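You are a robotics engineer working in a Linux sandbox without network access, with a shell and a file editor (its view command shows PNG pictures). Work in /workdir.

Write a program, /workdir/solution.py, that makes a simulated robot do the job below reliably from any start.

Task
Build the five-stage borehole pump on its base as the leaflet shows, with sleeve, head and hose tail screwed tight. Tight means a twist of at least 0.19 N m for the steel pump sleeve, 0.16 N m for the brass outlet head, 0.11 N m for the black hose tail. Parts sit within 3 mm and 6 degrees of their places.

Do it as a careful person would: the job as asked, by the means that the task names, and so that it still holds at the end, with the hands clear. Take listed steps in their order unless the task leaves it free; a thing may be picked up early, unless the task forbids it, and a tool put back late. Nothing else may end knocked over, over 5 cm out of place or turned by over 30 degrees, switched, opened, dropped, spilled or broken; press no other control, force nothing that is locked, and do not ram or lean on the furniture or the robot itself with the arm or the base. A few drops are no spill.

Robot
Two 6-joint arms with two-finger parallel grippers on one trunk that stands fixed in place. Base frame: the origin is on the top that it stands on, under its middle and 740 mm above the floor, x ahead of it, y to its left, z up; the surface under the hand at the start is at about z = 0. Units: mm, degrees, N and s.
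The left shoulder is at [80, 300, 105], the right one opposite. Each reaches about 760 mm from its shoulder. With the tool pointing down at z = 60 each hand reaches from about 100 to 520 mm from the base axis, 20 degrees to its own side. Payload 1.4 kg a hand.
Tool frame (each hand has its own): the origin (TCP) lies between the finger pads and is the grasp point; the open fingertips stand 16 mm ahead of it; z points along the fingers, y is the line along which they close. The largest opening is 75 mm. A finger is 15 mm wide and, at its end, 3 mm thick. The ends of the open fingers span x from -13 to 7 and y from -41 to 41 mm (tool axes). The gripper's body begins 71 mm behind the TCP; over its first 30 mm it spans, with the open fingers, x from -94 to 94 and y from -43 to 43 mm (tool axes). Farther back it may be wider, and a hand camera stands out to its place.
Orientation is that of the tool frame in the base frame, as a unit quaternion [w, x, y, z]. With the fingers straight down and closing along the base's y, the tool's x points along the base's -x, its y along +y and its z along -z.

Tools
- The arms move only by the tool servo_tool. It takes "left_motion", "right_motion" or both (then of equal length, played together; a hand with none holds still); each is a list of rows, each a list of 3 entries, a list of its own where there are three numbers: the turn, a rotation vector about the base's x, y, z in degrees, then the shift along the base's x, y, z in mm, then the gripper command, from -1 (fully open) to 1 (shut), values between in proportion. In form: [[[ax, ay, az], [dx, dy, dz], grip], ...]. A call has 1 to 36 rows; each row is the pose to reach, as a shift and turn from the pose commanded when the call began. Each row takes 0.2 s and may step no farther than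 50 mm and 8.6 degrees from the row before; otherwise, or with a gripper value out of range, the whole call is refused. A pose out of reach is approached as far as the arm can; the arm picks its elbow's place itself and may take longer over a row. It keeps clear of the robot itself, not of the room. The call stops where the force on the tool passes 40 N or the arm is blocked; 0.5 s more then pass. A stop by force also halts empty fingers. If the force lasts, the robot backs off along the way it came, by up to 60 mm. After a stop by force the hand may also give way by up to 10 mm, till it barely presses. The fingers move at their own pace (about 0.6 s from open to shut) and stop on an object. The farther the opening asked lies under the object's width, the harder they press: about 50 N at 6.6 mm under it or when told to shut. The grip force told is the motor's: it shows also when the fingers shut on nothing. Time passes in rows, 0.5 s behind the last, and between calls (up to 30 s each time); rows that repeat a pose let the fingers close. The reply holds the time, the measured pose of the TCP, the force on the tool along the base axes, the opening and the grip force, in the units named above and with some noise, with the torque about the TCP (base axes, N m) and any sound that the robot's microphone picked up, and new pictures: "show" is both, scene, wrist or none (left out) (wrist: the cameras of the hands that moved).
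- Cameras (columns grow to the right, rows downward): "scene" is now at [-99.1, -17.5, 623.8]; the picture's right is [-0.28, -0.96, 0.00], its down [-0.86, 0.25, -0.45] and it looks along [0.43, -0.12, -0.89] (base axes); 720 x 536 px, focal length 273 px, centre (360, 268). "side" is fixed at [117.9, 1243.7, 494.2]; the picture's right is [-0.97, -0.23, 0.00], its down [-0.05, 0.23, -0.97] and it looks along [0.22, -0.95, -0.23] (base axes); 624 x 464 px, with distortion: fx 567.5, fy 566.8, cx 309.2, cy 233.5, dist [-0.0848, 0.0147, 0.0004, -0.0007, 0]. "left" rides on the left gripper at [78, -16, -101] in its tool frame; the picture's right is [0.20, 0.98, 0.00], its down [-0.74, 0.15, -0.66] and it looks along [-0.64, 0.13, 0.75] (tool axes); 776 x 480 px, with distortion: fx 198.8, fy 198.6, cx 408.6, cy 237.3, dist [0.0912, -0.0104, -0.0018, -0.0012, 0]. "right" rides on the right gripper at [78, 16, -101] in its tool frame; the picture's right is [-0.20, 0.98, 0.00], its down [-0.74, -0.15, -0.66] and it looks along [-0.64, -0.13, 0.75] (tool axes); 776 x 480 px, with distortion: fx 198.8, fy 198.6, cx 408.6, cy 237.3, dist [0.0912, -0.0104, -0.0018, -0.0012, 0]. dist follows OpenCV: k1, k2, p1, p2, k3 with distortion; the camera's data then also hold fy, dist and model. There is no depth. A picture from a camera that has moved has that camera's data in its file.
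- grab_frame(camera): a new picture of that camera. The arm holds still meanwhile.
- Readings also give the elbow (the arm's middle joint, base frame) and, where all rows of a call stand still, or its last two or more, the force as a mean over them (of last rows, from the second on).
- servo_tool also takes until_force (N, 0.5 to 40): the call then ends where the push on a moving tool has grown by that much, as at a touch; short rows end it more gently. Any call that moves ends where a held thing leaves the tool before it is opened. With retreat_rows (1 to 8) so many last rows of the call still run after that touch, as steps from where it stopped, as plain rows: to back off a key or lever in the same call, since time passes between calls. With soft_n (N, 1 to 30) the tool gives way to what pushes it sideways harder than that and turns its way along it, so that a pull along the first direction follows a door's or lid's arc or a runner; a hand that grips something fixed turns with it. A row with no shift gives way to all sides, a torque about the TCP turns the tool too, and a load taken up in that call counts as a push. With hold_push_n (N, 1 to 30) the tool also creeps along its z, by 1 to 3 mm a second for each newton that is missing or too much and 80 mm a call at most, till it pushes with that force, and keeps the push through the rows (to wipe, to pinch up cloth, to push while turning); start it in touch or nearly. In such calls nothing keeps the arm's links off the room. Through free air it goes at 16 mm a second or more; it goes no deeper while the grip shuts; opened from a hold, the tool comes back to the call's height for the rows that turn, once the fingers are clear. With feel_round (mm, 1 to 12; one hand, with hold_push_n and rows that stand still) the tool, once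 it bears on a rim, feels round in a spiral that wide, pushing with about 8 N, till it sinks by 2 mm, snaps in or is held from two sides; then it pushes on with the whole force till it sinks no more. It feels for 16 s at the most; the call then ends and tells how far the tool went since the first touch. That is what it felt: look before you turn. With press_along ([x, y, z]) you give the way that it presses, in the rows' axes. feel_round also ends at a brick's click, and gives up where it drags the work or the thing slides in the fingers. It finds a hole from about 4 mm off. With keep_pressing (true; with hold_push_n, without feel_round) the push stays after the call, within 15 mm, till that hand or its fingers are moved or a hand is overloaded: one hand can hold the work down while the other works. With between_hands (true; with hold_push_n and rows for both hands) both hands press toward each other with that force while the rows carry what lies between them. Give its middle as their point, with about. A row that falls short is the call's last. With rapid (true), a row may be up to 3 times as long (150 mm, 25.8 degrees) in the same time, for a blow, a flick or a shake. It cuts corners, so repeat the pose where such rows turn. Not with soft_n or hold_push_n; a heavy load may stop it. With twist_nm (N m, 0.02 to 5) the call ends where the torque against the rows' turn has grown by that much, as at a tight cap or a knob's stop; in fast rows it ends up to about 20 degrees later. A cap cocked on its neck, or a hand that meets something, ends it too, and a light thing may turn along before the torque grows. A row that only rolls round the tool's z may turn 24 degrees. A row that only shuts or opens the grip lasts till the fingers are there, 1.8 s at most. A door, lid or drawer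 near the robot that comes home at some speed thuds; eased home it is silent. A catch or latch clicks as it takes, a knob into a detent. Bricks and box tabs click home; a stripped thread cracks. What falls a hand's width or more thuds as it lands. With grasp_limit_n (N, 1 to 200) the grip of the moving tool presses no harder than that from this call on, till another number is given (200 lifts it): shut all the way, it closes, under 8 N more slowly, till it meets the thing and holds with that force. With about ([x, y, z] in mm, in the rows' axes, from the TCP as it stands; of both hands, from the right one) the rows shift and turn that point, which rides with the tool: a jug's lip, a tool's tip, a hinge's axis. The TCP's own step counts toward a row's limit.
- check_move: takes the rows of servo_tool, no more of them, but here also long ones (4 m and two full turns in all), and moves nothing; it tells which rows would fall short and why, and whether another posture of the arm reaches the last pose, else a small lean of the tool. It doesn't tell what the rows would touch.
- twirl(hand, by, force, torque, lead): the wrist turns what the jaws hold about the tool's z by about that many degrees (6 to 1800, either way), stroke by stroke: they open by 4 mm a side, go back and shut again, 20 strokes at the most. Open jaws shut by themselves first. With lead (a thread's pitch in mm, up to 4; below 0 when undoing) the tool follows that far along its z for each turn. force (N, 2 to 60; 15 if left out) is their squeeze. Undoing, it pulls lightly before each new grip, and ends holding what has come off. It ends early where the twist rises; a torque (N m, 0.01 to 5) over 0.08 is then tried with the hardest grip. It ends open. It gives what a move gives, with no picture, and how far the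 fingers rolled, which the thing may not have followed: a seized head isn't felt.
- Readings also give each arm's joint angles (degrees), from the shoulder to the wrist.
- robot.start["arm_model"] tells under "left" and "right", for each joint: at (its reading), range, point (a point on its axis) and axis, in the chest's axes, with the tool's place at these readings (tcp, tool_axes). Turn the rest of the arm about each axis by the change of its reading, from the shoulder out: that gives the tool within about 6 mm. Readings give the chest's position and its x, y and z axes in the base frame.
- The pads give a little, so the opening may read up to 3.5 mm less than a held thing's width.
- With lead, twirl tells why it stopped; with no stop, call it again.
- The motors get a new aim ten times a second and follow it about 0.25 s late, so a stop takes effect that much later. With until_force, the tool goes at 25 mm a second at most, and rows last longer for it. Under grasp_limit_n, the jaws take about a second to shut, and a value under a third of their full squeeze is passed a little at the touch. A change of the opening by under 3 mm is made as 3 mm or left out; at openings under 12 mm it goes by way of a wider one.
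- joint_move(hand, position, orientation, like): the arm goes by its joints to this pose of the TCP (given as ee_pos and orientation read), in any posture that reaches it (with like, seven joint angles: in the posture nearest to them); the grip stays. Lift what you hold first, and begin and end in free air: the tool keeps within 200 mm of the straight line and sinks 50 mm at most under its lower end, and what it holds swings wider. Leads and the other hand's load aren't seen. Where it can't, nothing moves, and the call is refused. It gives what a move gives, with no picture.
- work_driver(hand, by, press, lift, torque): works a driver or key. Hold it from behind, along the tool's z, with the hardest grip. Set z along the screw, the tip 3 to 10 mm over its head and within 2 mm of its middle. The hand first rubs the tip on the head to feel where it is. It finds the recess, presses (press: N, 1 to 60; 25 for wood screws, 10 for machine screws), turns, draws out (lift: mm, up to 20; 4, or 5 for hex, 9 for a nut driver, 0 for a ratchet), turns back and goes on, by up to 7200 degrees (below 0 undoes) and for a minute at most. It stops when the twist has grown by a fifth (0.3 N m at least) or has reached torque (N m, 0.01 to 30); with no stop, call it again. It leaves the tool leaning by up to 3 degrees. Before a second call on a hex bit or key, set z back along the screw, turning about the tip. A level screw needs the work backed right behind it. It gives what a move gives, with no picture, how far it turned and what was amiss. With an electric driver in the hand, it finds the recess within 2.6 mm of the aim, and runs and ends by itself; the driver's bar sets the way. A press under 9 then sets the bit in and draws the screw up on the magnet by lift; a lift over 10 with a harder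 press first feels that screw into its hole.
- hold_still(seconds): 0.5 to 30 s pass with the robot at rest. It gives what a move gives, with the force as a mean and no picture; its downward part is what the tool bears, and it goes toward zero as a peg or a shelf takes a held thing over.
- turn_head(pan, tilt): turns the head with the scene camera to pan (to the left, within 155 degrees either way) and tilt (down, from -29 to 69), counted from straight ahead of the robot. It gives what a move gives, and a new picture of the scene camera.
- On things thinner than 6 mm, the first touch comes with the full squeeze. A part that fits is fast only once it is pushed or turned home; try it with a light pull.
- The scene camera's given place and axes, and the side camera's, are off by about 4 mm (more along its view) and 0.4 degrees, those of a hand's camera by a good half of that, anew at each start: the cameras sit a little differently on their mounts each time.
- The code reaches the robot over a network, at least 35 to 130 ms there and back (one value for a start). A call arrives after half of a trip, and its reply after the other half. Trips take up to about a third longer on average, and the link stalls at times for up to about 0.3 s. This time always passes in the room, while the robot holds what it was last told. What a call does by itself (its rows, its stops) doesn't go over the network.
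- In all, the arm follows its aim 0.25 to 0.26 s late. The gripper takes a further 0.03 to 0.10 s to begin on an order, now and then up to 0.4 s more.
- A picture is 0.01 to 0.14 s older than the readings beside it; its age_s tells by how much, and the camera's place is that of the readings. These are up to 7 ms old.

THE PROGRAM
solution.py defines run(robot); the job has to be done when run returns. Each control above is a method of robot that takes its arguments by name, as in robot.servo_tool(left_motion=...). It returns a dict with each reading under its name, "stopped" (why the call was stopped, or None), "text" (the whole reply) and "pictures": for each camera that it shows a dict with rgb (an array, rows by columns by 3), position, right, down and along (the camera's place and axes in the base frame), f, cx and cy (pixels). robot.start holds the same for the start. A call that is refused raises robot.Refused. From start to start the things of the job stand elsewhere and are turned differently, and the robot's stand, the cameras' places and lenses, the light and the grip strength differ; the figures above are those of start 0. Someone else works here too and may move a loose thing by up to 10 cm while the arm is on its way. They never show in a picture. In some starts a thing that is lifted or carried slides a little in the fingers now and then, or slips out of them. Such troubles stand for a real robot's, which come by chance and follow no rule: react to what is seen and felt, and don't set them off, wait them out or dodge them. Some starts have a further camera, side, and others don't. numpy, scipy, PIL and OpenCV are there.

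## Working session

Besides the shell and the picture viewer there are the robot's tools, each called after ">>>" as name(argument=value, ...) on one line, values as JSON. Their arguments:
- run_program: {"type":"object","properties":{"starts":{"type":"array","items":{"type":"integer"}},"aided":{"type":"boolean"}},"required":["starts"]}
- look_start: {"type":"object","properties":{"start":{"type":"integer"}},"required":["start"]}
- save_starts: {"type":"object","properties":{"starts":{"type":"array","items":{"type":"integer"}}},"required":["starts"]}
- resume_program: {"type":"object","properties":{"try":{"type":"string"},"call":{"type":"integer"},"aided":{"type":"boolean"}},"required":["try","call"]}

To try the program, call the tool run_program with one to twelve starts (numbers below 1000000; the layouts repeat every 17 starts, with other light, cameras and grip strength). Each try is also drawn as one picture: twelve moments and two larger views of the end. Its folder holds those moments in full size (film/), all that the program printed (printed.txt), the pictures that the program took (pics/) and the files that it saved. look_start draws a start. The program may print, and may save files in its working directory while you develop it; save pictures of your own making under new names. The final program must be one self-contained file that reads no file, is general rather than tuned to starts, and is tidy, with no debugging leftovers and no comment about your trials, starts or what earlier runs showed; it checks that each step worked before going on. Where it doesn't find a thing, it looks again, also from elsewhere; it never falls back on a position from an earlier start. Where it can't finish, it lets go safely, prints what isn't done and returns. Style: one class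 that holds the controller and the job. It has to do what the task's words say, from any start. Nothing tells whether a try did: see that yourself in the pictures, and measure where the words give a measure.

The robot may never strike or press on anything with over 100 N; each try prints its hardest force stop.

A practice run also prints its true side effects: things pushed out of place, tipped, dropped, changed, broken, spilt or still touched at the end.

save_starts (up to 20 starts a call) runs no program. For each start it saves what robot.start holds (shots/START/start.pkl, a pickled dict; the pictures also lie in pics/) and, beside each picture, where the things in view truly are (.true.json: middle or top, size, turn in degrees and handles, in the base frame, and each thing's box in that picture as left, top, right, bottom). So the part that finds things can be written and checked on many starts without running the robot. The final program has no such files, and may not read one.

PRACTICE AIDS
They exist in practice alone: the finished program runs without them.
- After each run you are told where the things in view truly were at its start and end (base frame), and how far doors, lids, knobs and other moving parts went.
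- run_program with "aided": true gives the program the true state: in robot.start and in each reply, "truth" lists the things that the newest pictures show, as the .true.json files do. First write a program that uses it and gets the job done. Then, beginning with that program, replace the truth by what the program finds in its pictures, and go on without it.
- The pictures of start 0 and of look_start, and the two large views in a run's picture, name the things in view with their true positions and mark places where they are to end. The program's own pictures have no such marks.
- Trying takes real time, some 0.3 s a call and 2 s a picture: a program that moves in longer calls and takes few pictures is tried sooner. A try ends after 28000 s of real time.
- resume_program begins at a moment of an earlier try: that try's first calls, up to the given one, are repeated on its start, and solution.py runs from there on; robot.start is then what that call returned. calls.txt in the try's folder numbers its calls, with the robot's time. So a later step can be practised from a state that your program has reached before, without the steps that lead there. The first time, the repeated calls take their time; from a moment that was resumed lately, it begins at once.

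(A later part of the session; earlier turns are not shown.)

View /workdir/runs/002_start4/pics/000_scene.png

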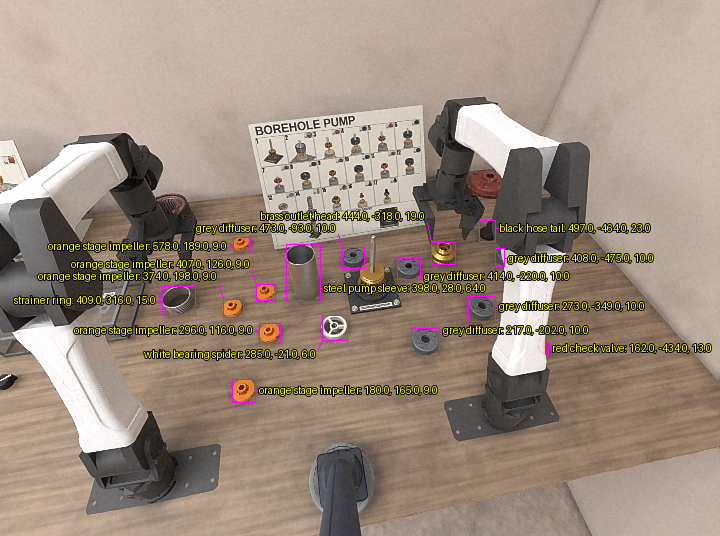

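```bash
cd /workdir; python3 -c "
import cv2,numpy as np
ims=[cv2.imread(f'shots/{s}/pics/000_scene.png')[:440] for s in range(17)]
ims.append(ims[0]*0)
for k in range(3):
    b=ims[6*k:6*k+6]
    cv2.imwrite(f'pics/m{k}.png',np.vstack([np.hstack(b[i:i+2]) for i in (0,2,4)]))
"
```

```text
(no output)
```

View /workdir/pics/m0.png

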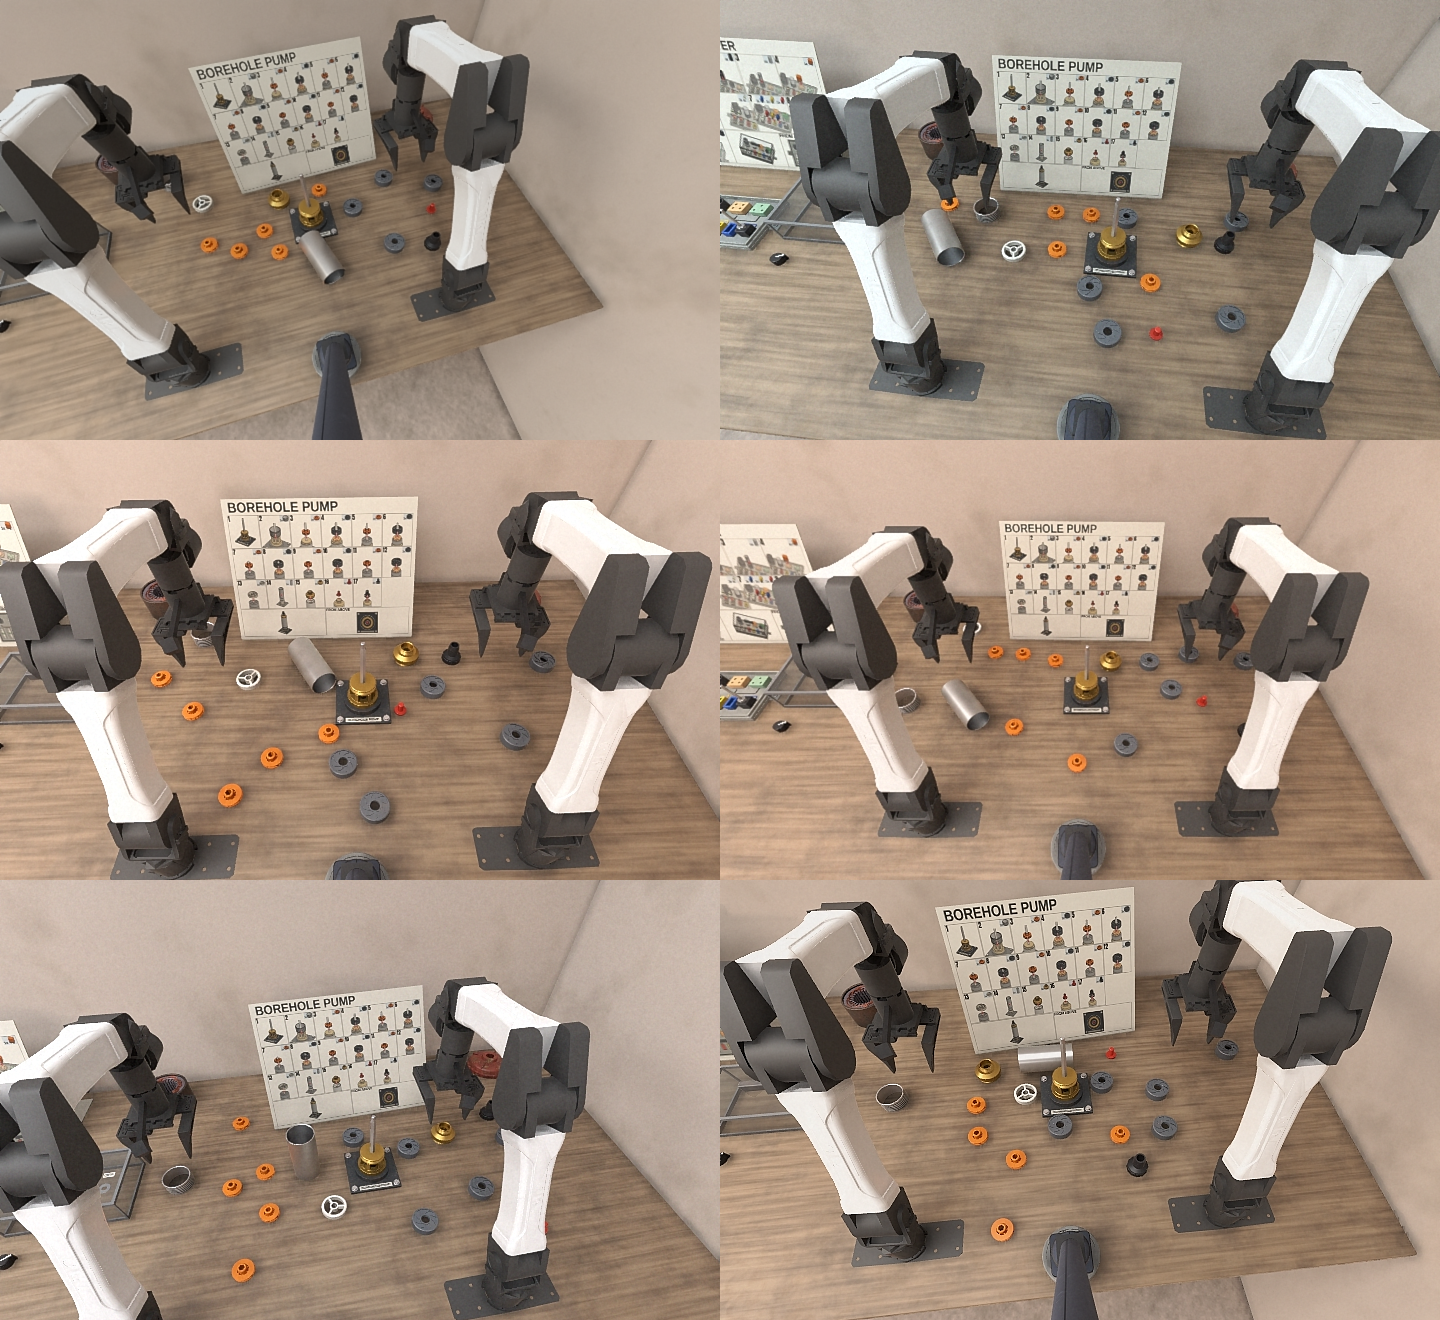

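View /workdir/pics/m1.png

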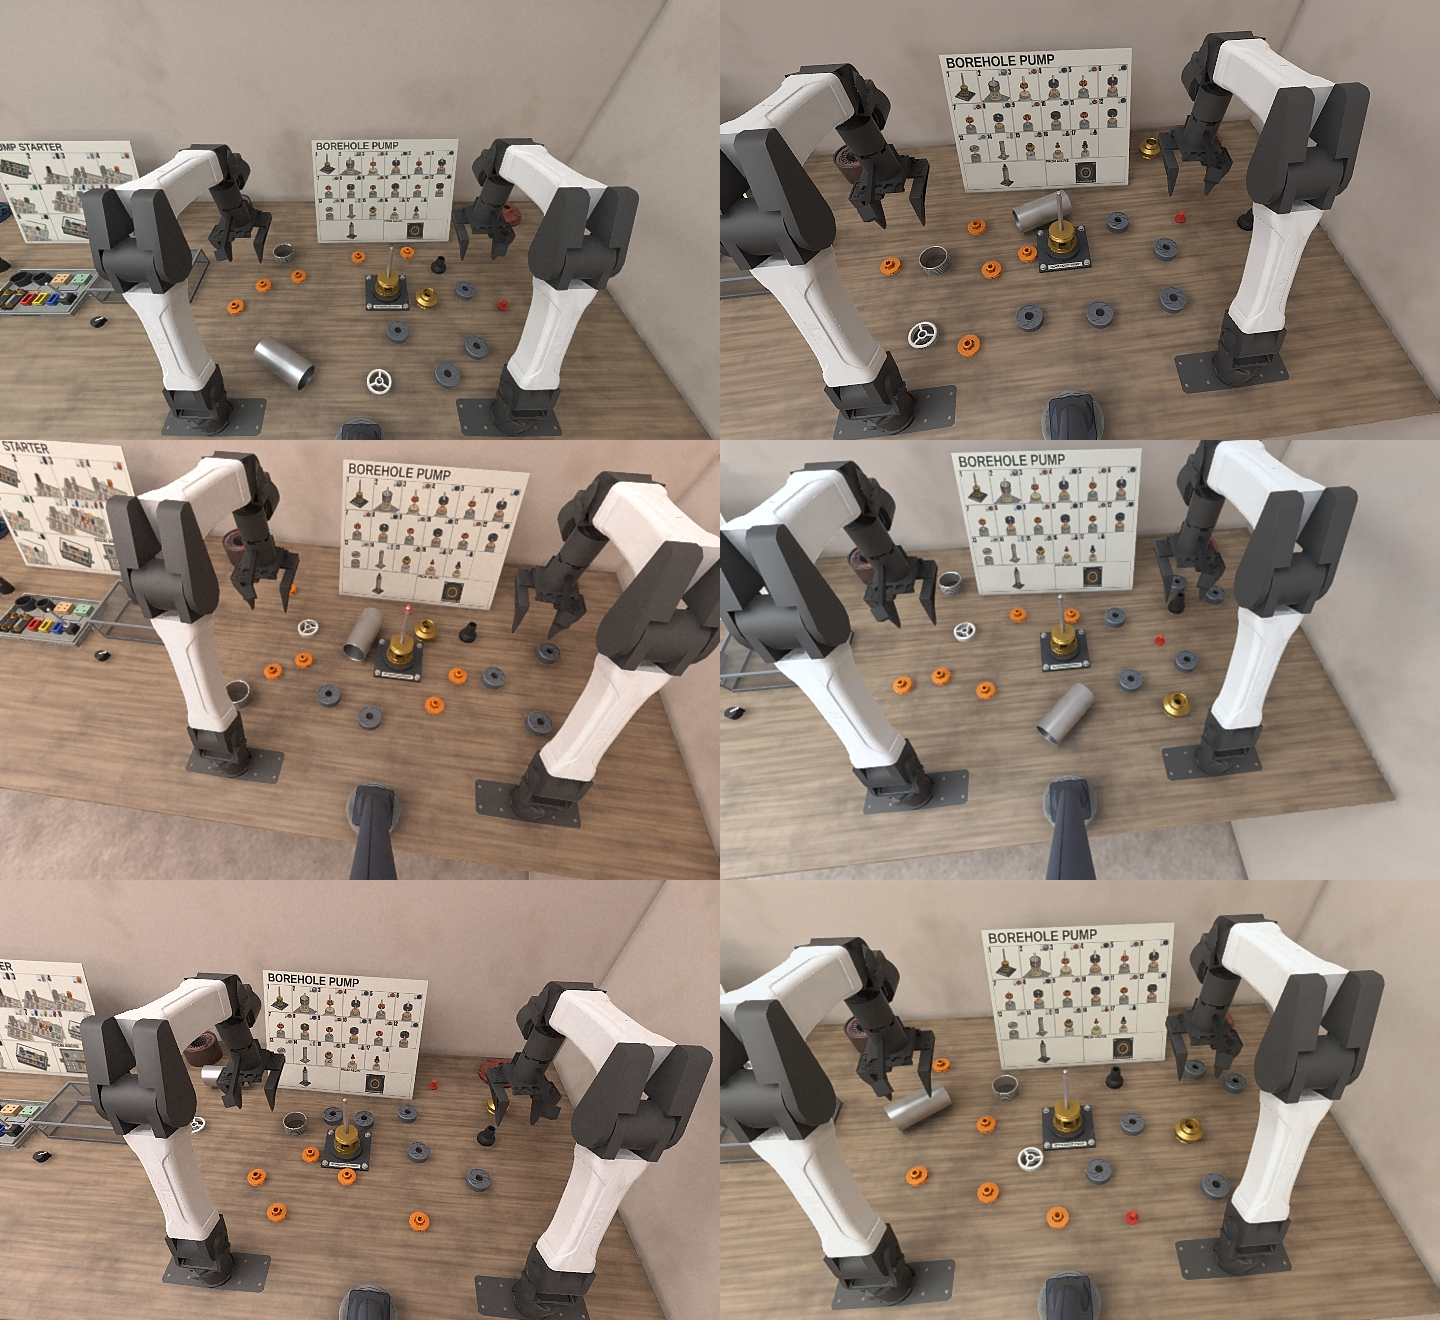

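View /workdir/pics/m2.png

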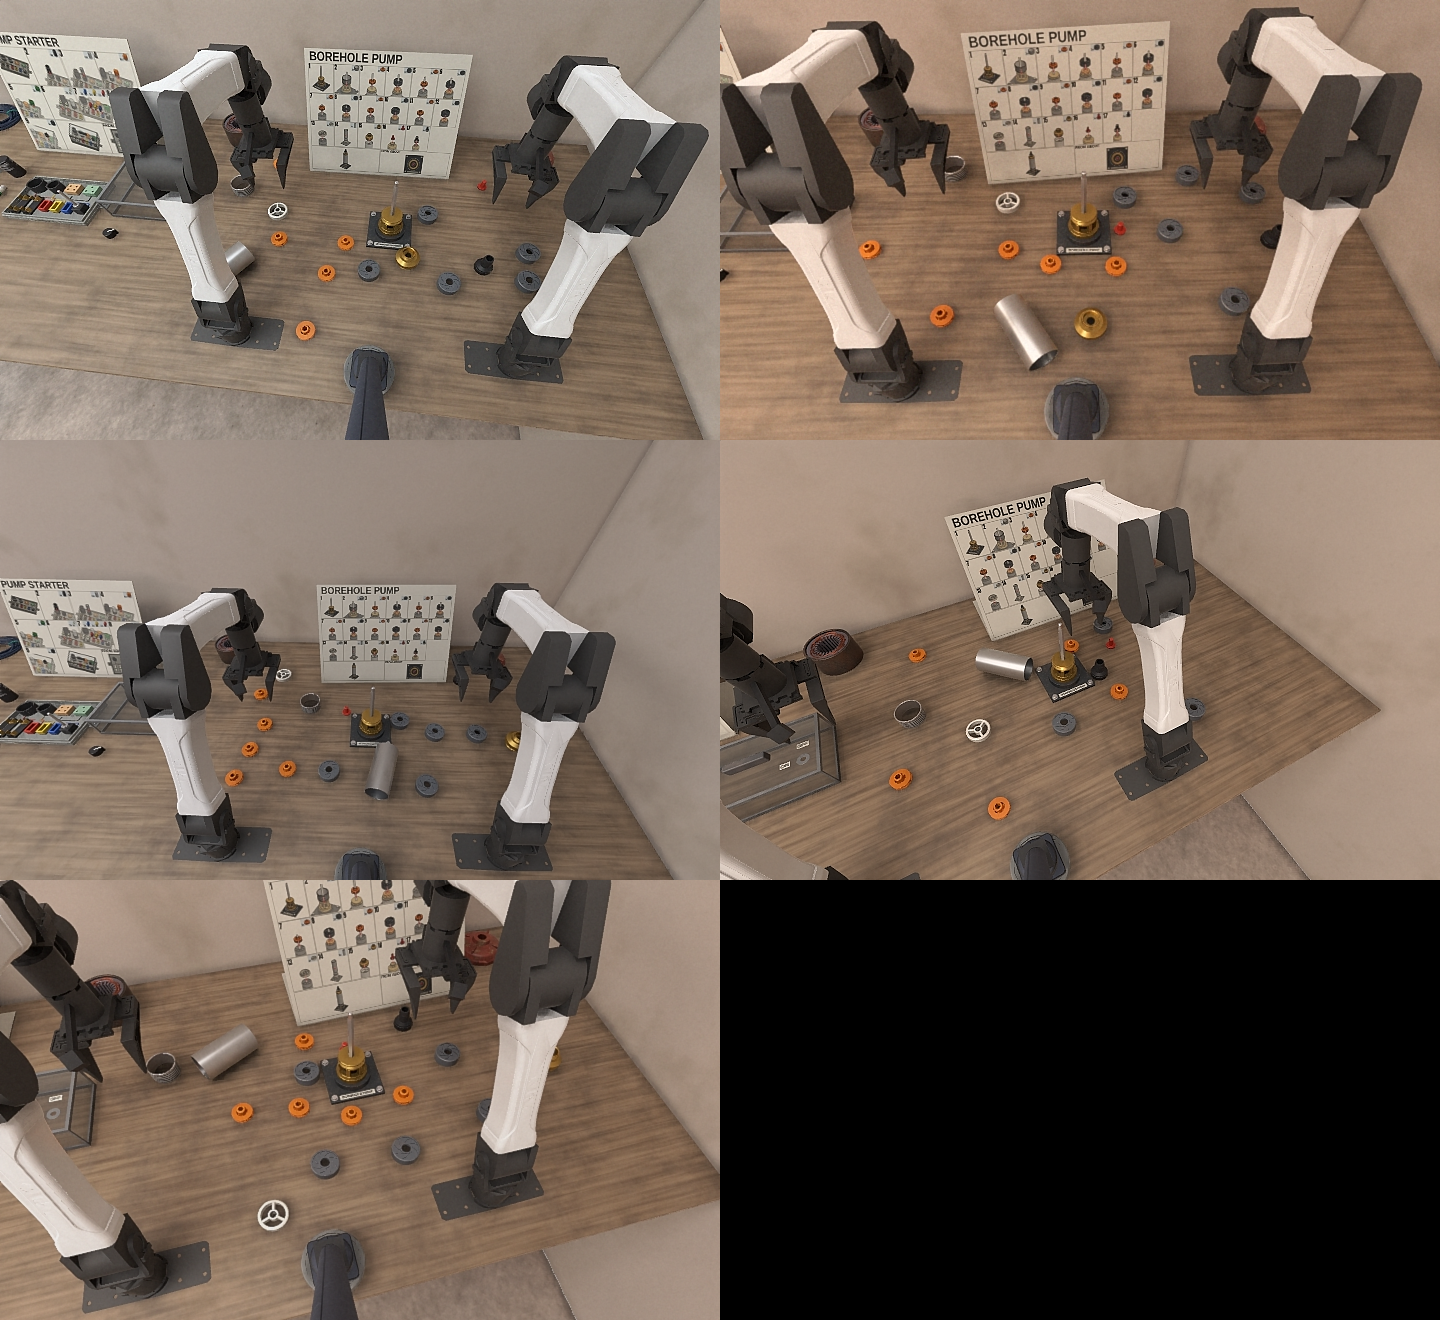

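```bash
cd /workdir; mkdir -p dev; cat > dev/kin.py <<'E'
import numpy as np, pickle
from scipy.spatial.transform import Rotation as Rot
def rv(v): return Rot.from_rotvec(np.radians(v)).as_matrix()
class Arm:
    def __init__(s,m,chest):
        k=[i for i in range(7) if np.linalg.norm(m['axis'][i])>.5]
        s.at=np.array(m['at'])[k]; s.lim=np.array(m['range'])[k]
        s.pt=np.array(m['point'])[k]+chest; a=np.array(m['axis'])[k]; s.ax=a/np.linalg.norm(a,axis=1)[:,None]
        s.tcp=np.array(m['tcp'])+chest; s.R=Rot.from_matrix(np.array(m['tool_axes']).T).as_matrix()
    def fk(s,q):
        R=np.eye(3);t=np.zeros(3);P=[];A=[]
        Rs=Rot.from_rotvec(s.ax*np.radians(q-s.at)[:,None]).as_matrix()
        for i in range(6):
            P.append(R@s.pt[i]+t);A.append(R@s.ax[i])
            t=t+R@(s.pt[i]-Rs[i]@s.pt[i]);R=R@Rs[i]
        return R@s.tcp+t,R@s.R,np.array(P),np.array(A)
    def ik(s,p,R,q=None):
        q=s.at.copy() if q is None else q.copy()
        for it in range(40):
            pp,RR,P,A=s.fk(q)
            e=np.r_[p-pp,200*Rot.from_matrix(R@RR.T).as_rotvec()]
            if np.linalg.norm(e)<.05: return q,np.minimum(q-s.lim[:,0],s.lim[:,1]-q).min()
            J=np.vstack([np.cross(A,pp-P).T,200*A.T])
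            d=np.degrees(np.linalg.solve(J.T@J+25*np.eye(6),J.T@e))
            q+=d*min(1,25/np.abs(d).max())
        return q,-999
def tool(az,pitch):
    return rv([0,0,az])@rv([0,-pitch,0])@np.diag([-1.,1,-1])
d=pickle.load(open('/workdir/shots/0/start.pkl','rb'))
arms={h:Arm(d['arm_model'][h],np.array([0,0,105.])) for h in('left','right')}
E
cat > dev/t1.py <<'E'
from kin import *
import cv2
a=arms['left']
print(a.fk(np.array([0,0,90,90,90,0.])))
print(Rot.from_quat(np.roll(d['left_orientation'],-1)).as_matrix(),a.R)
for r in (250,300,350,400,450,500,550,600,650):
  row=[]
  for z in (10,60,120,160,190,220,250,290):
    ok=[p for p in range(-60,121,3) if a.ik(np.array([60+r,300,z]),tool(0,p))[1]>2]
    row.append(f'{z}:{ok[0] if ok else None}..{ok[-1] if ok else None}')
  print(r,row)
s=pickle.load(open('/workdir/shots/2/start.pkl','rb'))['pictures']['scene']
def ray(c,u,v): return np.array(c['along'])+np.array(c['right'])*(u-c['cx'])/c['f']+np.array(c['down'])*(v-c['cy'])/c['f']
def px(u,v): return u/3.5+150,v/3.5
for nm,u,v,z in [('c',652,990,6),('c',843,987,6),('c',832,840,6),('c',655,842,6)]:
    r=ray(s,*px(u,v));print(s['position']+r*(z-s['position'][2])/r[2])
for nm,u,v in [('tip',744,712),('top',744,845)]:
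    r=ray(s,*px(u,v));print(nm,s['position']+r*(362-s['position'][0])/r[0])
E
cd dev; python3 t1.py
```

```text
(array([281.03229622, 300.00964469, 188.70182635]), array([[-9.99999996e-01, -7.10931409e-05,  5.66254757e-05],
       [-7.10915869e-05,  9.99999997e-01,  2.74451645e-05],
       [-5.66274267e-05,  2.74411388e-05, -9.99999998e-01]]), array([[ 60.        , 300.        ,  64.1       ],
       [ 80.00099837, 299.99199248, 105.        ],
       [ 80.01287136, 299.94079598, 369.08592775],
       [324.99689447, 299.95824588, 429.09391151],
       [364.42723252, 300.0355197 , 355.06261765],
       [324.99051082, 300.03184444, 319.79173777]]), array([[ 0.00000000e+00,  0.00000000e+00, -1.00000000e+00],
       [-9.95966620e-05,  9.99999995e-01,  0.00000000e+00],
       [-9.95966620e-05,  9.99999995e-01,  7.56024665e-19],
       [-9.95966620e-05,  9.99999995e-01,  2.29197536e-19],
       [ 9.99999994e-01,  9.95966619e-05,  4.54075967e-05],
       [-4.59346820e-05, -2.92446065e-05,  9.99999999e-01]]))
[[-0.999996   -0.00200995 -0.00198995]
 [-0.00198995  0.999948   -0.01000173]
 [ 0.00200995 -0.00999773 -0.999948  ]] [[-0.99999638 -0.00200952 -0.00178938]
 [-0.00199044  0.99994181 -0.01060223]
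 [ 0.00181058 -0.01059863 -0.99994219]]
250 ['10:-36..54', '60:-27..66', '120:-12..81', '160:0..90', '190:6..96', '220:15..105', '250:21..111', '290:30..120']
300 ['10:-27..63', '60:-18..72', '120:-6..84', '160:0..93', '190:9..99', '220:15..105', '250:21..114', '290:30..120']
350 ['10:-18..75', '60:-12..84', '120:-3..93', '160:6..102', '190:12..105', '220:18..111', '250:24..117', '290:30..120']
400 ['10:-12..78', '60:-6..87', '120:3..96', '160:9..102', '190:15..105', '220:21..111', '250:27..114', '290:33..120']
450 ['10:-3..81', '60:3..90', '120:12..96', '160:18..102', '190:21..105', '220:27..111', '250:30..114', '290:39..120']
500 ['10:9..87', '60:12..93', '120:21..99', '160:24..105', '190:30..108', '220:33..111', '250:39..114', '290:45..120']
550 ['10:21..90', '60:24..96', '120:30..102', '160:36..108', '190:39..111', '220:42..114', '250:48..117', '290:54..120']
600 ['10:30..96', '60:36..102', '120:42..108', '160:45..111', '190:48..114', '220:54..117', '250:57..120', '290:63..120']
650 ['10:42..105', '60:45..108', '120:51..114', '160:54..117', '190:60..120', '220:63..120', '250:66..120', '290:72..120']
[309.05318452  36.19195438   6.        ]
[308.09278939 -76.30516757   6.        ]
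[419.33618867 -77.70524995   6.        ]
[420.76232914  35.42995398   6.        ]
tip [362.         -18.59084598 179.73812686]
top [362.         -19.21371152  74.08304324]
```

```bash
cd /workdir; cat > dev/lib0.py <<'E'
import numpy as np, pickle, time, cv2
from scipy.spatial.transform import Rotation as Rot
def rv(v): return Rot.from_rotvec(np.radians(v)).as_matrix()
def vr(R): return np.degrees(Rot.from_matrix(R).as_rotvec())
def tool(az,pitch): return rv([0,0,az])@rv([0,-pitch,0])@np.diag([-1.,1,-1])
SH={'left':np.array([60,300.]),'right':np.array([60,-300.])}
def azim(h,p): return np.degrees(np.arctan2(p[1]-SH[h][1],p[0]-SH[h][0]))
np.set_printoptions(precision=1,suppress=True,linewidth=200)
class B:
    def __init__(s,robot):
        s.r=robot;s.o=robot.start;s.g={'left':-1,'right':-1};s.log=[('start',{},s.o)];s.t=time.time()
    def call(s,n,**k):
        s.o=getattr(s.r,n)(**k);s.log.append((n,k,s.o));return s.o
    def pose(s,h): return np.array(s.o[h+'_ee_pos']),Rot.from_quat(np.roll(s.o[h+'_orientation'],-1)).as_matrix()
    def rel(s,h,d,w=(0,0,0),step=30,astep=7,hold=0,**k):
        d=np.array(d,float);w=np.array(w,float)
        n=int(max(1,np.ceil(np.linalg.norm(d)/step),np.ceil(np.linalg.norm(w)/astep)))
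        rows=[[(w*i/n).tolist(),(d*i/n).tolist(),s.g[h]] for i in list(range(1,n+1))+[n]*hold]
        return s.call('servo_tool',**{h+'_motion':rows},**k)
    def go(s,h,p,R,**k):
        pp,RR=s.pose(h);return s.rel(h,np.array(p)-pp,vr(R@RR.T),**k)
    def show(s,h,t=''):
        o=s.o;print(len(s.log)-1,t,o['clock'],o[h+'_ee_pos'],o[h+'_joint angles'],o[h+'_force'],o[h+'_moment'],o[h+'_opening'],o['stopped'] or '')
    def pic(s,c):
        o=s.r.grab_frame(camera=c);s.log.append(('pic',c,o));return o
    def save(s): pickle.dump(s.log,open('log.pkl','wb'));print('real',time.time()-s.t)
E
cat > dev/e1.py <<'E'
def run(robot):
    import os;print(os.getcwd(),os.path.exists('/workdir/dev'))
    b=B(robot)
    try:
        base=np.array([364,-20.])
        h='left';R=tool(azim(h,base),30)
        b.go(h,[398,294,230],tool(0,30));b.show(h)
        b.go('right',[398,-294,230],tool(0,30));b.show('right')
        b.go(h,[*base,230],R,show='both');b.show(h);print(b.o['text']);print(b.o.keys());print(b.o['truth'][:2])
        o=b.pic('side');print(o.keys(),o['text'])
        b.go(h,[*base,200],R,show='wrist');b.show(h)
        for ax in range(3):
            for sg in (1,-1,-1,1):
                for i in range(4):
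                    d=np.zeros(3);d[ax]=sg*2;b.rel(h,d);b.show(h,str(d))
        b.go(h,[*base,150],R,show='wrist');b.show(h)
        b.pic('side')
        b.go(h,[*base,230],R)
        b.go('right',[330,-150,200],tool(50,60),show='wrist');b.show('right')
        b.go('right',[430,-150,250],tool(90,60),show='wrist');b.show('right')
        b.go(h,[330,50,230],tool(0,30));b.pic('right');b.pic('side');b.pic('scene')
        b.go(h,[398,294,230],tool(0,30))
        b.go('right',[480,-100,260],tool(10,50),show='wrist');b.show('right')
        b.go('right',[540,-100,120],tool(10,45),show='wrist');b.show('right')
        b.go('right',[540,-100,260],tool(10,45));b.show('right')
        b.go('right',[398,-294,230],tool(0,30))
        b.go(h,[540,100,260],tool(-10,45))
        b.go(h,[550,70,120],tool(-10,45),show='wrist')
    finally: b.save()
E
cat dev/lib0.py dev/e1.py > solution.py
```

```text
(no output)
```

>>> run_program(starts=[2], aided=true)

```text
start 2: the program ran to its end; ended at 71 s after 69 calls; force stops 0; side effects: none; picture: runs/003_start2/film.png
truly, at the start (base frame, mm): strainer ring middle [576.0, 360.0, 15.0], turned 161.0 degrees; orange stage impeller middle [291.0, 51.0, 9.0], turned 86.0 degrees; grey diffuser middle [133.0, -34.0, 10.0], turned 129.0 degrees; orange stage impeller middle [239.0, 161.0, 9.0], turned -136.0 degrees; grey diffuser middle [220.0, 22.0, 10.0], turned 4.0 degrees; orange stage impeller middle [447.0, 434.0, 9.0], turned -129.0 degrees; grey diffuser middle [269.0, -322.0, 10.0], turned -27.0 degrees; orange stage impeller middle [165.0, 228.0, 9.0], turned -177.0 degrees; grey diffuser middle [401.0, -176.0, 10.0], turned -44.0 degrees; orange stage impeller middle [355.0, 341.0, 9.0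], turned 2.0 degrees; grey diffuser middle [467.0, -441.0, 10.0], turned -140.0 degrees; white bearing spider middle [438.0, 235.0, 6.0], turned -152.0 degrees; red check valve middle [345.0, -99.0, 13.0], turned 158.0 degrees; steel pump sleeve middle [456.0, 92.0, 30.0], turned 29.0 degrees; brass outlet head middle [498.0, -126.0, 19.0], turned -112.0 degrees; black hose tail middle [492.0, -233.0, 23.0], turned -129.0 degrees
truly, at the end (base frame, mm): strainer ring middle [576.0, 360.0, 15.0], turned 161.0 degrees; orange stage impeller middle [291.0, 51.0, 9.0], turned 86.0 degrees; grey diffuser middle [133.0, -34.0, 10.0], turned 129.0 degrees; orange stage impeller middle [239.0, 161.0, 9.0], turned -136.0 degrees; grey diffuser middle [220.0, 22.0, 10.0], turned 4.0 degrees; orange stage impeller middle [447.0, 434.0, 9.0], turned -129.0 degrees; grey diffuser middle [269.0, -322.0, 10.0], turned -27.0 degrees; orange stage impeller middle [165.0, 228.0, 9.0], turned -177.0 degrees; grey diffuser middle [401.0, -176.0, 10.0], turned -44.0 degrees; orange stage impeller middle [355.0, 341.0, 9.0], turned 2.0 degrees; grey diffuser middle [467.0, -441.0, 10.0], turned -140.0 degrees; white bearing spider middle [438.0, 235.0, 6.0], turned -152.0 degrees; red check valve middle [345.0, -99.0, 13.0], turned 158.0 degrees; steel pump sleeve middle [456.0, 92.0, 30.0], turned 29.0 degrees; brass outlet head middle [498.0, -126.0, 19.0], turned -112.0 degrees; black hose tail middle [492.0, -233.0, 23.0], turned -129.0 degrees
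.7 [360.7, -21.7, 197.4] [46.9, 24.1, 0.0, 60.1, 67.6, 89.7, -0.9] [-1.9, 0.1, -1.1] [-0.05, -0.01, 0.0] 75.1 
41 [0. 0. 2.] 36.5 [360.7, -21.4, 200.0] [46.9, 24.1, 0.0, 59.6, 68.0, 89.7, -0.9] [-0.5, 1.0, -0.4] [0.03, -0.07, -0.01] 75.1 
42 [ 0.  0. -2.] 37.3 [360.3, -21.1, 199.9] [46.9, 24.1, 0.0, 59.5, 68.1, 89.7, -0.9] [-1.5, 1.1, -0.4] [0.01, 0.0, 0.0] 75.1 
43 [ 0.  0. -2.] 38.1 [360.3, -21.2, 200.0] [46.9, 24.1, 0.0, 59.5, 68.1, 89.7, -0.9] [0.8, -0.1, 0.5] [0.01, -0.03, 0.0] 75.1 
44 [ 0.  0. -2.] 39.0 [360.3, -21.2, 200.0] [46.9, 24.1, 0.0, 59.6, 68.1, 89.7, -0.9] [0.8, -0.9, 1.1] [0.04, 0.01, 0.04] 75.1 
45 [ 0.  0. -2.] 39.8 [359.6, -20.0, 196.3] [46.9, 24.1, 0.0, 60.3, 67.9, 89.7, -0.9] [0.6, -1.0, 1.0] [0.04, -0.01, 0.0] 75.1 
46 [ 0.  0. -2.] 40.6 [359.5, -20.0, 192.9] [46.9, 24.1, 0.0, 61.1, 67.4, 89.7, -0.9] [0.7, -0.6, 1.2] [-0.02, 0.01, -0.02] 75.1 
47 [ 0.  0. -2.] 41.4 [360.2, -20.5, 190.2] [46.8, 24.1, 0.0, 61.7, 66.9, 89.7, -0.9] [0.6, -1.2, 1.2] [0.0, 0.05, 0.04] 75.1 
48 [ 0.  0. -2.] 42.2 [359.8, -20.7, 186.3] [46.9, 24.1, 0.0, 62.5, 66.3, 89.7, -0.9] [1.9, -2.0, 0.8] [0.01, 0.01, 0.02] 75.1 
49 [ 0.  0. -2.] 43.0 [360.2, -21.4, 184.8] [46.9, 24.1, 0.0, 63.0, 65.8, 89.7, -0.8] [0.3, -1.5, 0.7] [0.02, -0.02, 0.03] 75.1 
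50 [0. 0. 2.] 43.8 [360.5, -21.5, 184.9] [46.9, 24.1, 0.0, 63.0, 65.8, 89.7, -0.8] [0.5, -0.6, 1.5] [0.04, 0.0, 0.0] 75.1 
51 [0. 0. 2.] 44.6 [360.5, -21.4, 185.0] [46.9, 24.1, 0.0, 63.0, 65.8, 89.7, -0.9] [0.0, 0.6, 0.6] [-0.01, -0.02, 0.0] 75.1 
52 [0. 0. 2.] 45.5 [360.6, -21.4, 185.2] [46.9, 24.1, 0.0, 62.9, 65.8, 89.7, -0.9] [-0.2, 0.7, -1.2] [-0.03, -0.07, -0.02] 75.1 
53 [0. 0. 2.] 46.3 [361.7, -22.4, 190.4] [46.9, 24.1, 0.0, 61.9, 66.1, 89.7, -0.9] [-0.1, 1.4, -1.6] [-0.01, -0.02, -0.01] 75.1 
54  47.4 [358.6, -17.3, 146.2] [46.7, 20.8, 0.0, 76.5, 55.3, 89.8, -0.7] [1.8, -3.0, 0.8] [0.0, 0.01, 0.0] 75.1 
57  51.1 [331.2, -157.1, 196.8] [15.8, -29.7, 0.0, 126.6, 28.9, 63.2, -16.8] [0.9, 0.3, -0.3] [-0.04, 0.01, 0.0] 75.1 
58  53.4 [426.5, -141.7, 247.7] [5.3, 20.9, 0.0, 62.6, 85.6, 29.2, -79.6] [-1.3, 1.1, -2.0] [-0.01, -0.01, -0.03] 75.1 
64  61.2 [481.6, -96.5, 264.9] [28.9, 11.0, 0.0, 73.5, 44.3, 101.5, 10.4] [-1.3, -1.1, -1.2] [-0.02, -0.03, 0.05] 75.1 
65  63.0 [535.0, -104.1, 125.2] [25.8, 25.7, 0.0, 80.8, 31.8, 103.9, 12.5] [0.6, 0.8, -0.6] [-0.05, 0.02, 0.01] 75.1 
66  64.6 [550.3, -94.8, 273.3] [25.2, 34.2, 0.0, 36.0, 60.7, 101.1, 11.8] [-2.5, -1.4, 0.5] [0.02, 0.0, -0.04] 75.1 
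real 51.65334963798523
```

```bash
cd /workdir; ls runs/003_start2 runs/003_start2/pics; head -62 runs/003_start2/printed.txt | cut -c1-400; head -5 runs/003_start2/calls.txt | cut -c1-200
```

```text
runs/003_start2:
calls.txt
film
film.png
log.pkl
pics
printed.txt
solution.py

runs/003_start2/pics:
000_left.json
000_left.png
000_right.json
000_right.png
000_scene.json
000_scene.png
000_side.json
000_side.png
003_left.json
003_left.png
003_scene.json
003_scene.png
004_side.json
004_side.png
005_left.json
005_left.png
061_left.json
061_left.png
062_side.json
062_side.png
064_right.json
064_right.png
066_right.json
066_right.png
068_right.json
068_right.png
069_side.json
069_side.png
070_scene.json
070_scene.png
072_right.json
072_right.png
074_right.json
074_right.png
079_left.json
079_left.png
/workdir/runs/003_start2 True
1  1.6 [396.8, 292.7, 229.0] [1.1, 1.3, 0.0, 81.0, 69.2, 89.9, 0.9] [1.1, 0.2, 1.2] [0.0, 0.0, -0.01] 75.1 
2  3.2 [395.8, -294.4, 230.6] [0.8, 1.1, 0.0, 80.9, 69.3, 89.8, 0.7] [1.5, -1.2, 2.3] [0.03, 0.06, 0.03] 75.1 
3  6.0 [366.6, -18.0, 233.4] [46.4, 23.0, 0.0, 54.5, 69.9, 91.2, 1.3] [-1.5, 1.0, -1.9] [0.03, -0.03, 0.08] 75.1 
clock: 6.0
left_ee_pos: [366.6, -18.0, 233.4]
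left_orientation: [0.261, 0.366, 0.887, -0.104]
left_force: [-1.5, 1.0, -1.9]
left_moment: [0.03, -0.03, 0.08]
left_opening: 75.1
left_finger_force: 0.1
left_joint angles: [46.4, 23.0, 0.0, 54.5, 69.9, 91.2, 1.3]
left_elbow: [144.9, 211.0, 348.0]
right_ee_pos: [397.6, -294.4, 230.8]
right_orientation: [0.252, 0.0, 0.968, 0.004]
right_force: [1.8, -0.5, 1.7]
right_moment: [0.01, 0.05, 0.02]
right_opening: 75.1
right_finger_force: 0.0
right_joint angles: [0.8, 1.0, 0.0, 81.1, 68.8, 89.9, 0.7]
right_elbow: [84.0, -300.0, 369.1]
left joints allow a turn about the tool's z of: [120.0, -120.0]
chest position: [-0.1, -0.2, 104.9]
chest axes: [[1.0, 0.0, 0.0], [0.0, 1.0, 0.0], [0.0, 0.0, 1.0]]
head pan, tilt: [-1.6, 55.4]
dict_keys(['stopped', 'text', 'clock', 'left_ee_pos', 'left_orientation', 'left_force', 'left_moment', 'left_opening', 'left_finger_force', 'left_joint angles', 'left_elbow', 'right_ee_pos', 'right_orientation', 'right_force', 'right_moment', 'right_opening', 'right_finger_force', 'right_joint angles', 'right_elbow', "left joints allow a turn about the tool's z of", 'chest position', 'chest axes',
[{'name': 'strainer ring', 'centre': [576.0, 360.0, 15.0], 'size': [60.0, 60.0, 30.0], 'yaw': 161.0, 'tilt': 0, 'foot_top_z': [0.0, 30.0]}, {'name': 'orange stage impeller', 'centre': [291.0, 51.0, 9.0], 'size': [41.0, 42.0, 19.0], 'yaw': 86.0, 'tilt': 0, 'foot_top_z': [0.0, 19.0]}]
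dict_keys(['stopped', 'text', 'taken', 'truth', 'pictures']) taken
5  7.2 [359.6, -15.4, 203.6] [46.6, 23.0, 0.0, 60.3, 68.3, 90.4, -0.1] [-0.5, 0.2, 0.7] [0.03, 0.02, 0.08] 75.1 
6 [2. 0. 0.] 8.0 [360.2, -16.6, 203.9] [46.6, 23.1, 0.0, 60.3, 68.0, 90.1, -0.3] [-0.4, 0.0, 0.2] [0.03, -0.01, 0.06] 75.1 
7 [2. 0. 0.] 8.8 [361.6, -16.5, 199.8] [46.4, 23.6, 0.0, 60.3, 68.0, 90.0, -0.5] [-1.5, 1.7, 0.0] [0.02, 0.01, 0.03] 75.1 
8 [2. 0. 0.] 9.6 [362.1, -16.3, 199.1] [46.3, 23.7, 0.0, 60.4, 68.0, 89.8, -0.9] [-1.1, 1.7, -2.0] [0.05, -0.02, -0.01] 75.1 
9 [2. 0. 0.] 10.4 [363.0, -17.0, 198.1] [46.3, 24.0, 0.0, 60.1, 68.0, 89.7, -1.1] [-1.4, 1.3, -1.7] [0.0, 0.02, 0.02] 75.1 
10 [-2.  0.  0.] 11.3 [363.0, -17.2, 198.3] [46.3, 24.0, 0.0, 60.1, 68.0, 89.7, -1.1] [-1.9, 1.0, -0.8] [0.01, 0.0, -0.01] 75.1 
11 [-2.  0.  0.] 12.1 [362.4, -17.8, 198.4] [46.4, 24.0, 0.0, 60.0, 68.0, 89.7, -1.0] [0.0, -0.2, -0.4] [0.01, 0.05, -0.01] 75.1 
12 [-2.  0.  0.] 12.9 [362.0, -18.2, 198.5] [46.5, 24.0, 0.0, 60.0, 68.0, 89.7, -1.0] [0.4, -0.5, 1.0] [0.04, 0.02, 0.01] 75.1 
13 [-2.  0.  0.] 13.7 [361.0, -18.8, 196.2] [46.6, 24.0, 0.0, 60.5, 67.8, 89.7, -1.0] [1.1, -1.6, 0.8] [0.02, 0.03, 0.01] 75.1 
14 [-2.  0.  0.] 14.5 [360.3, -17.9, 192.9] [46.6, 24.0, 0.0, 61.2, 67.6, 89.8, -1.0] [1.2, -0.3, 1.4] [0.07, 0.0, -0.01] 75.1 
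15 [-2.  0.  0.] 15.3 [359.8, -18.3, 192.5] [46.7, 24.0, 0.0, 61.3, 67.5, 89.8, -1.0] [2.3, -1.9, 2.6] [0.0, 0.04, 0.0] 75.1 
16 [-2.  0.  0.] 16.1 [357.6, -18.3, 189.2] [46.9, 24.0, 0.0, 61.9, 67.4, 89.8, -0.9] [1.2, -1.1, 2.3] [0.04, 0.0, 0.02] 75.1 
17 [-2.  0.  0.] 16.9 [355.0, -18.2, 189.4] [47.2, 23.4, 0.0, 62.7, 67.1, 89.8, -0.9] [2.2, -1.5, 0.7] [0.02, 0.04, -0.02] 75.1 
18 [2. 0. 0.] 17.8 [355.2, -18.5, 189.4] [47.2, 23.4, 0.0, 62.8, 67.0, 89.8, -0.8] [0.3, -1.1, 1.5] [0.04, 0.02, 0.02] 75.1 
19 [2. 0. 0.] 18.6 [355.4, -18.3, 189.3] [47.1, 23.4, 0.0, 62.8, 67.0, 89.8, -0.9] [-0.2, 0.4, -0.7] [0.0, 0.01, 0.0] 75.1 
20 [2. 0. 0.] 19.4 [356.3, -17.4, 189.3] [47.0, 23.4, 0.0, 62.8, 67.0, 89.8, -0.9] [-0.8, 1.0, -0.5] [-0.02, 0.01, 0.01] 75.1 
21 [2. 0. 0.] 20.2 [357.6, -17.8, 190.7] [46.8, 23.4, 0.0, 62.5, 67.0, 89.7, -0.9] [-0.7, 1.8, -1.3] [0.02, 0.0, 0.01] 75.1 
22 [0. 2. 0.] 21.0 [358.8, -18.6, 194.1] [46.8, 23.4, 0.0, 61.9, 67.0, 89.7, -0.9] [-0.7, 0.7, -1.4] [0.03, 0.0, 0.03] 75.1 
23 [0. 2. 0.] 21.8 [359.1, -18.3, 194.2] [46.8, 23.3, 0.0, 61.9, 67.0, 89.7, -0.9] [0.4, -0.9, 0.7] [0.04, -0.02, 0.01] 75.1 
24 [0. 2. 0.] 22.6 [360.7, -16.5, 194.3] [46.5, 23.3, 0.0, 61.9, 67.0, 89.7, -1.0] [1.6, -2.0, 1.4] [0.03, 0.05, 0.01] 75.1 
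25 [0. 2. 0.] 23.5 [360.8, -13.1, 189.8] [46.1, 23.3, 0.0, 62.8, 67.0, 89.6, -1.2] [1.3, -0.9, 1.6] [0.04, 0.0, 0.03] 75.1 
26 [ 0. -2.  0.] 24.3 [360.7, -13.4, 189.7] [46.2, 23.3, 0.0, 62.9, 66.9, 89.6, -1.2] [-0.3, -1.0, 0.2] [0.03, 0.01, 0.06] 75.1 
27 [ 0. -2.  0.] 25.1 [360.0, -14.3, 189.6] [46.3, 23.3, 0.0, 62.8, 66.9, 89.7, -1.2] [-1.2, -0.4, 0.5] [0.0, 0.0, 0.0] 75.1 
28 [ 0. -2.  0.] 25.9 [359.6, -14.8, 189.5] [46.4, 23.3, 0.0, 62.8, 66.9, 89.7, -1.2] [-1.0, 0.7, -0.9] [0.01, -0.03, 0.0] 75.1 
29 [ 0. -2.  0.] 26.7 [359.6, -15.3, 190.1] [46.5, 23.3, 0.0, 62.7, 66.9, 89.7, -1.2] [-1.3, 1.5, -0.9] [-0.01, 0.0, 0.02] 75.1 
30 [ 0. -2.  0.] 27.5 [360.4, -17.1, 193.6] [46.6, 23.4, 0.0, 62.1, 66.9, 89.7, -1.1] [-0.3, 1.0, -2.0] [0.01, -0.05, -0.02] 75.1 
31 [ 0. -2.  0.] 28.4 [361.0, -20.2, 198.4] [46.8, 23.4, 0.0, 61.1, 66.9, 89.7, -1.1] [-1.3, 1.9, -1.7] [0.02, -0.01, -0.02] 75.1 
32 [ 0. -2.  0.] 29.2 [361.0, -21.5, 199.1] [46.9, 23.6, 0.0, 60.7, 66.9, 89.7, -1.1] [-1.9, 1.2, -2.9] [-0.01, -0.02, -0.02] 75.1 
33 [ 0. -2.  0.] 30.0 [361.8, -25.4, 199.9] [47.1, 24.1, 0.0, 59.9, 66.9, 89.7, -0.9] [-1.8, 1.8, -1.6] [-0.03, -0.04, -0.08] 75.1 
34 [0. 2. 0.] 30.8 [361.8, -25.9, 200.5] [47.2, 24.2, 0.0, 59.7, 66.9, 89.7, -0.8] [-1.4, 1.1, -1.1] [0.01, -0.01, 0.02] 75.1 
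35 [0. 2. 0.] 31.6 [362.5, -25.2, 200.8] [47.1, 24.2, 0.0, 59.6, 66.9, 89.7, -0.8] [-0.3, -0.7, -0.3] [0.01, -0.01, -0.03] 75.1 
36 [0. 2. 0.] 32.4 [362.7, -24.9, 200.9] [47.0, 24.2, 0.0, 59.7, 66.9, 89.7, -0.8] [0.8, -0.9, 1.3] [0.03, -0.01, 0.0] 75.1 
37 [0. 2. 0.] 33.3 [362.1, -23.1, 196.8] [46.9, 24.1, 0.0, 60.4, 67.0, 89.7, -0.9] [1.0, 0.1, 1.0] [0.04, 0.0, 0.0] 75.1 
38 [0. 0. 2.] 34.1 [362.0, -23.1, 196.8] [46.9, 24.1, 0.0, 60.4, 67.0, 89.7, -0.9] [0.5, -1.2, 0.8] [-0.01, 0.0, 0.02] 75.1 
1 1.6 s servo_tool
2 3.2 s servo_tool
3 6.0 s servo_tool
4 6.2 s grab_frame
5 7.2 s servo_tool
```

```bash
cd /workdir; cat > dev/mont.py <<'E'
import cv2,sys,numpy as np
def mont(ims,cols,out):
    h=max(i.shape[0] for i in ims);w=max(i.shape[1] for i in ims)
    ims=[cv2.copyMakeBorder(i,0,h-i.shape[0],0,w-i.shape[1],0) for i in ims]
    while len(ims)%cols: ims.append(ims[0]*0)
    cv2.imwrite(out,np.vstack([np.hstack(ims[i:i+cols]) for i in range(0,len(ims),cols)]))
if __name__=='__main__':
    d=sys.argv[1];cols=int(sys.argv[2]);ims=[]
    for a in sys.argv[3:]:
        p=a.split(':');im=cv2.imread(f'{d}/pics/{p[0]}.png')
        if len(p)>1:
            x0,y0,x1,y1,f=map(float,p[1].split(','));im=cv2.resize(im[int(y0):int(y1),int(x0):int(x1)],None,fx=f,fy=f,interpolation=cv2.INTER_CUBIC)
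        if 'left' in a or 'right' in a: im=np.ascontiguousarray(im[::-1,::-1])
        cv2.putText(im,p[0],(3,14),0,.5,(255,0,255),1);ims.append(im)
    mont(ims,cols,'/workdir/pics/a.png')
E
python3 dev/mont.py runs/003_start2 2 003_left 061_left 064_right 066_right 068_right 062_side
```

```text
(no output)
```

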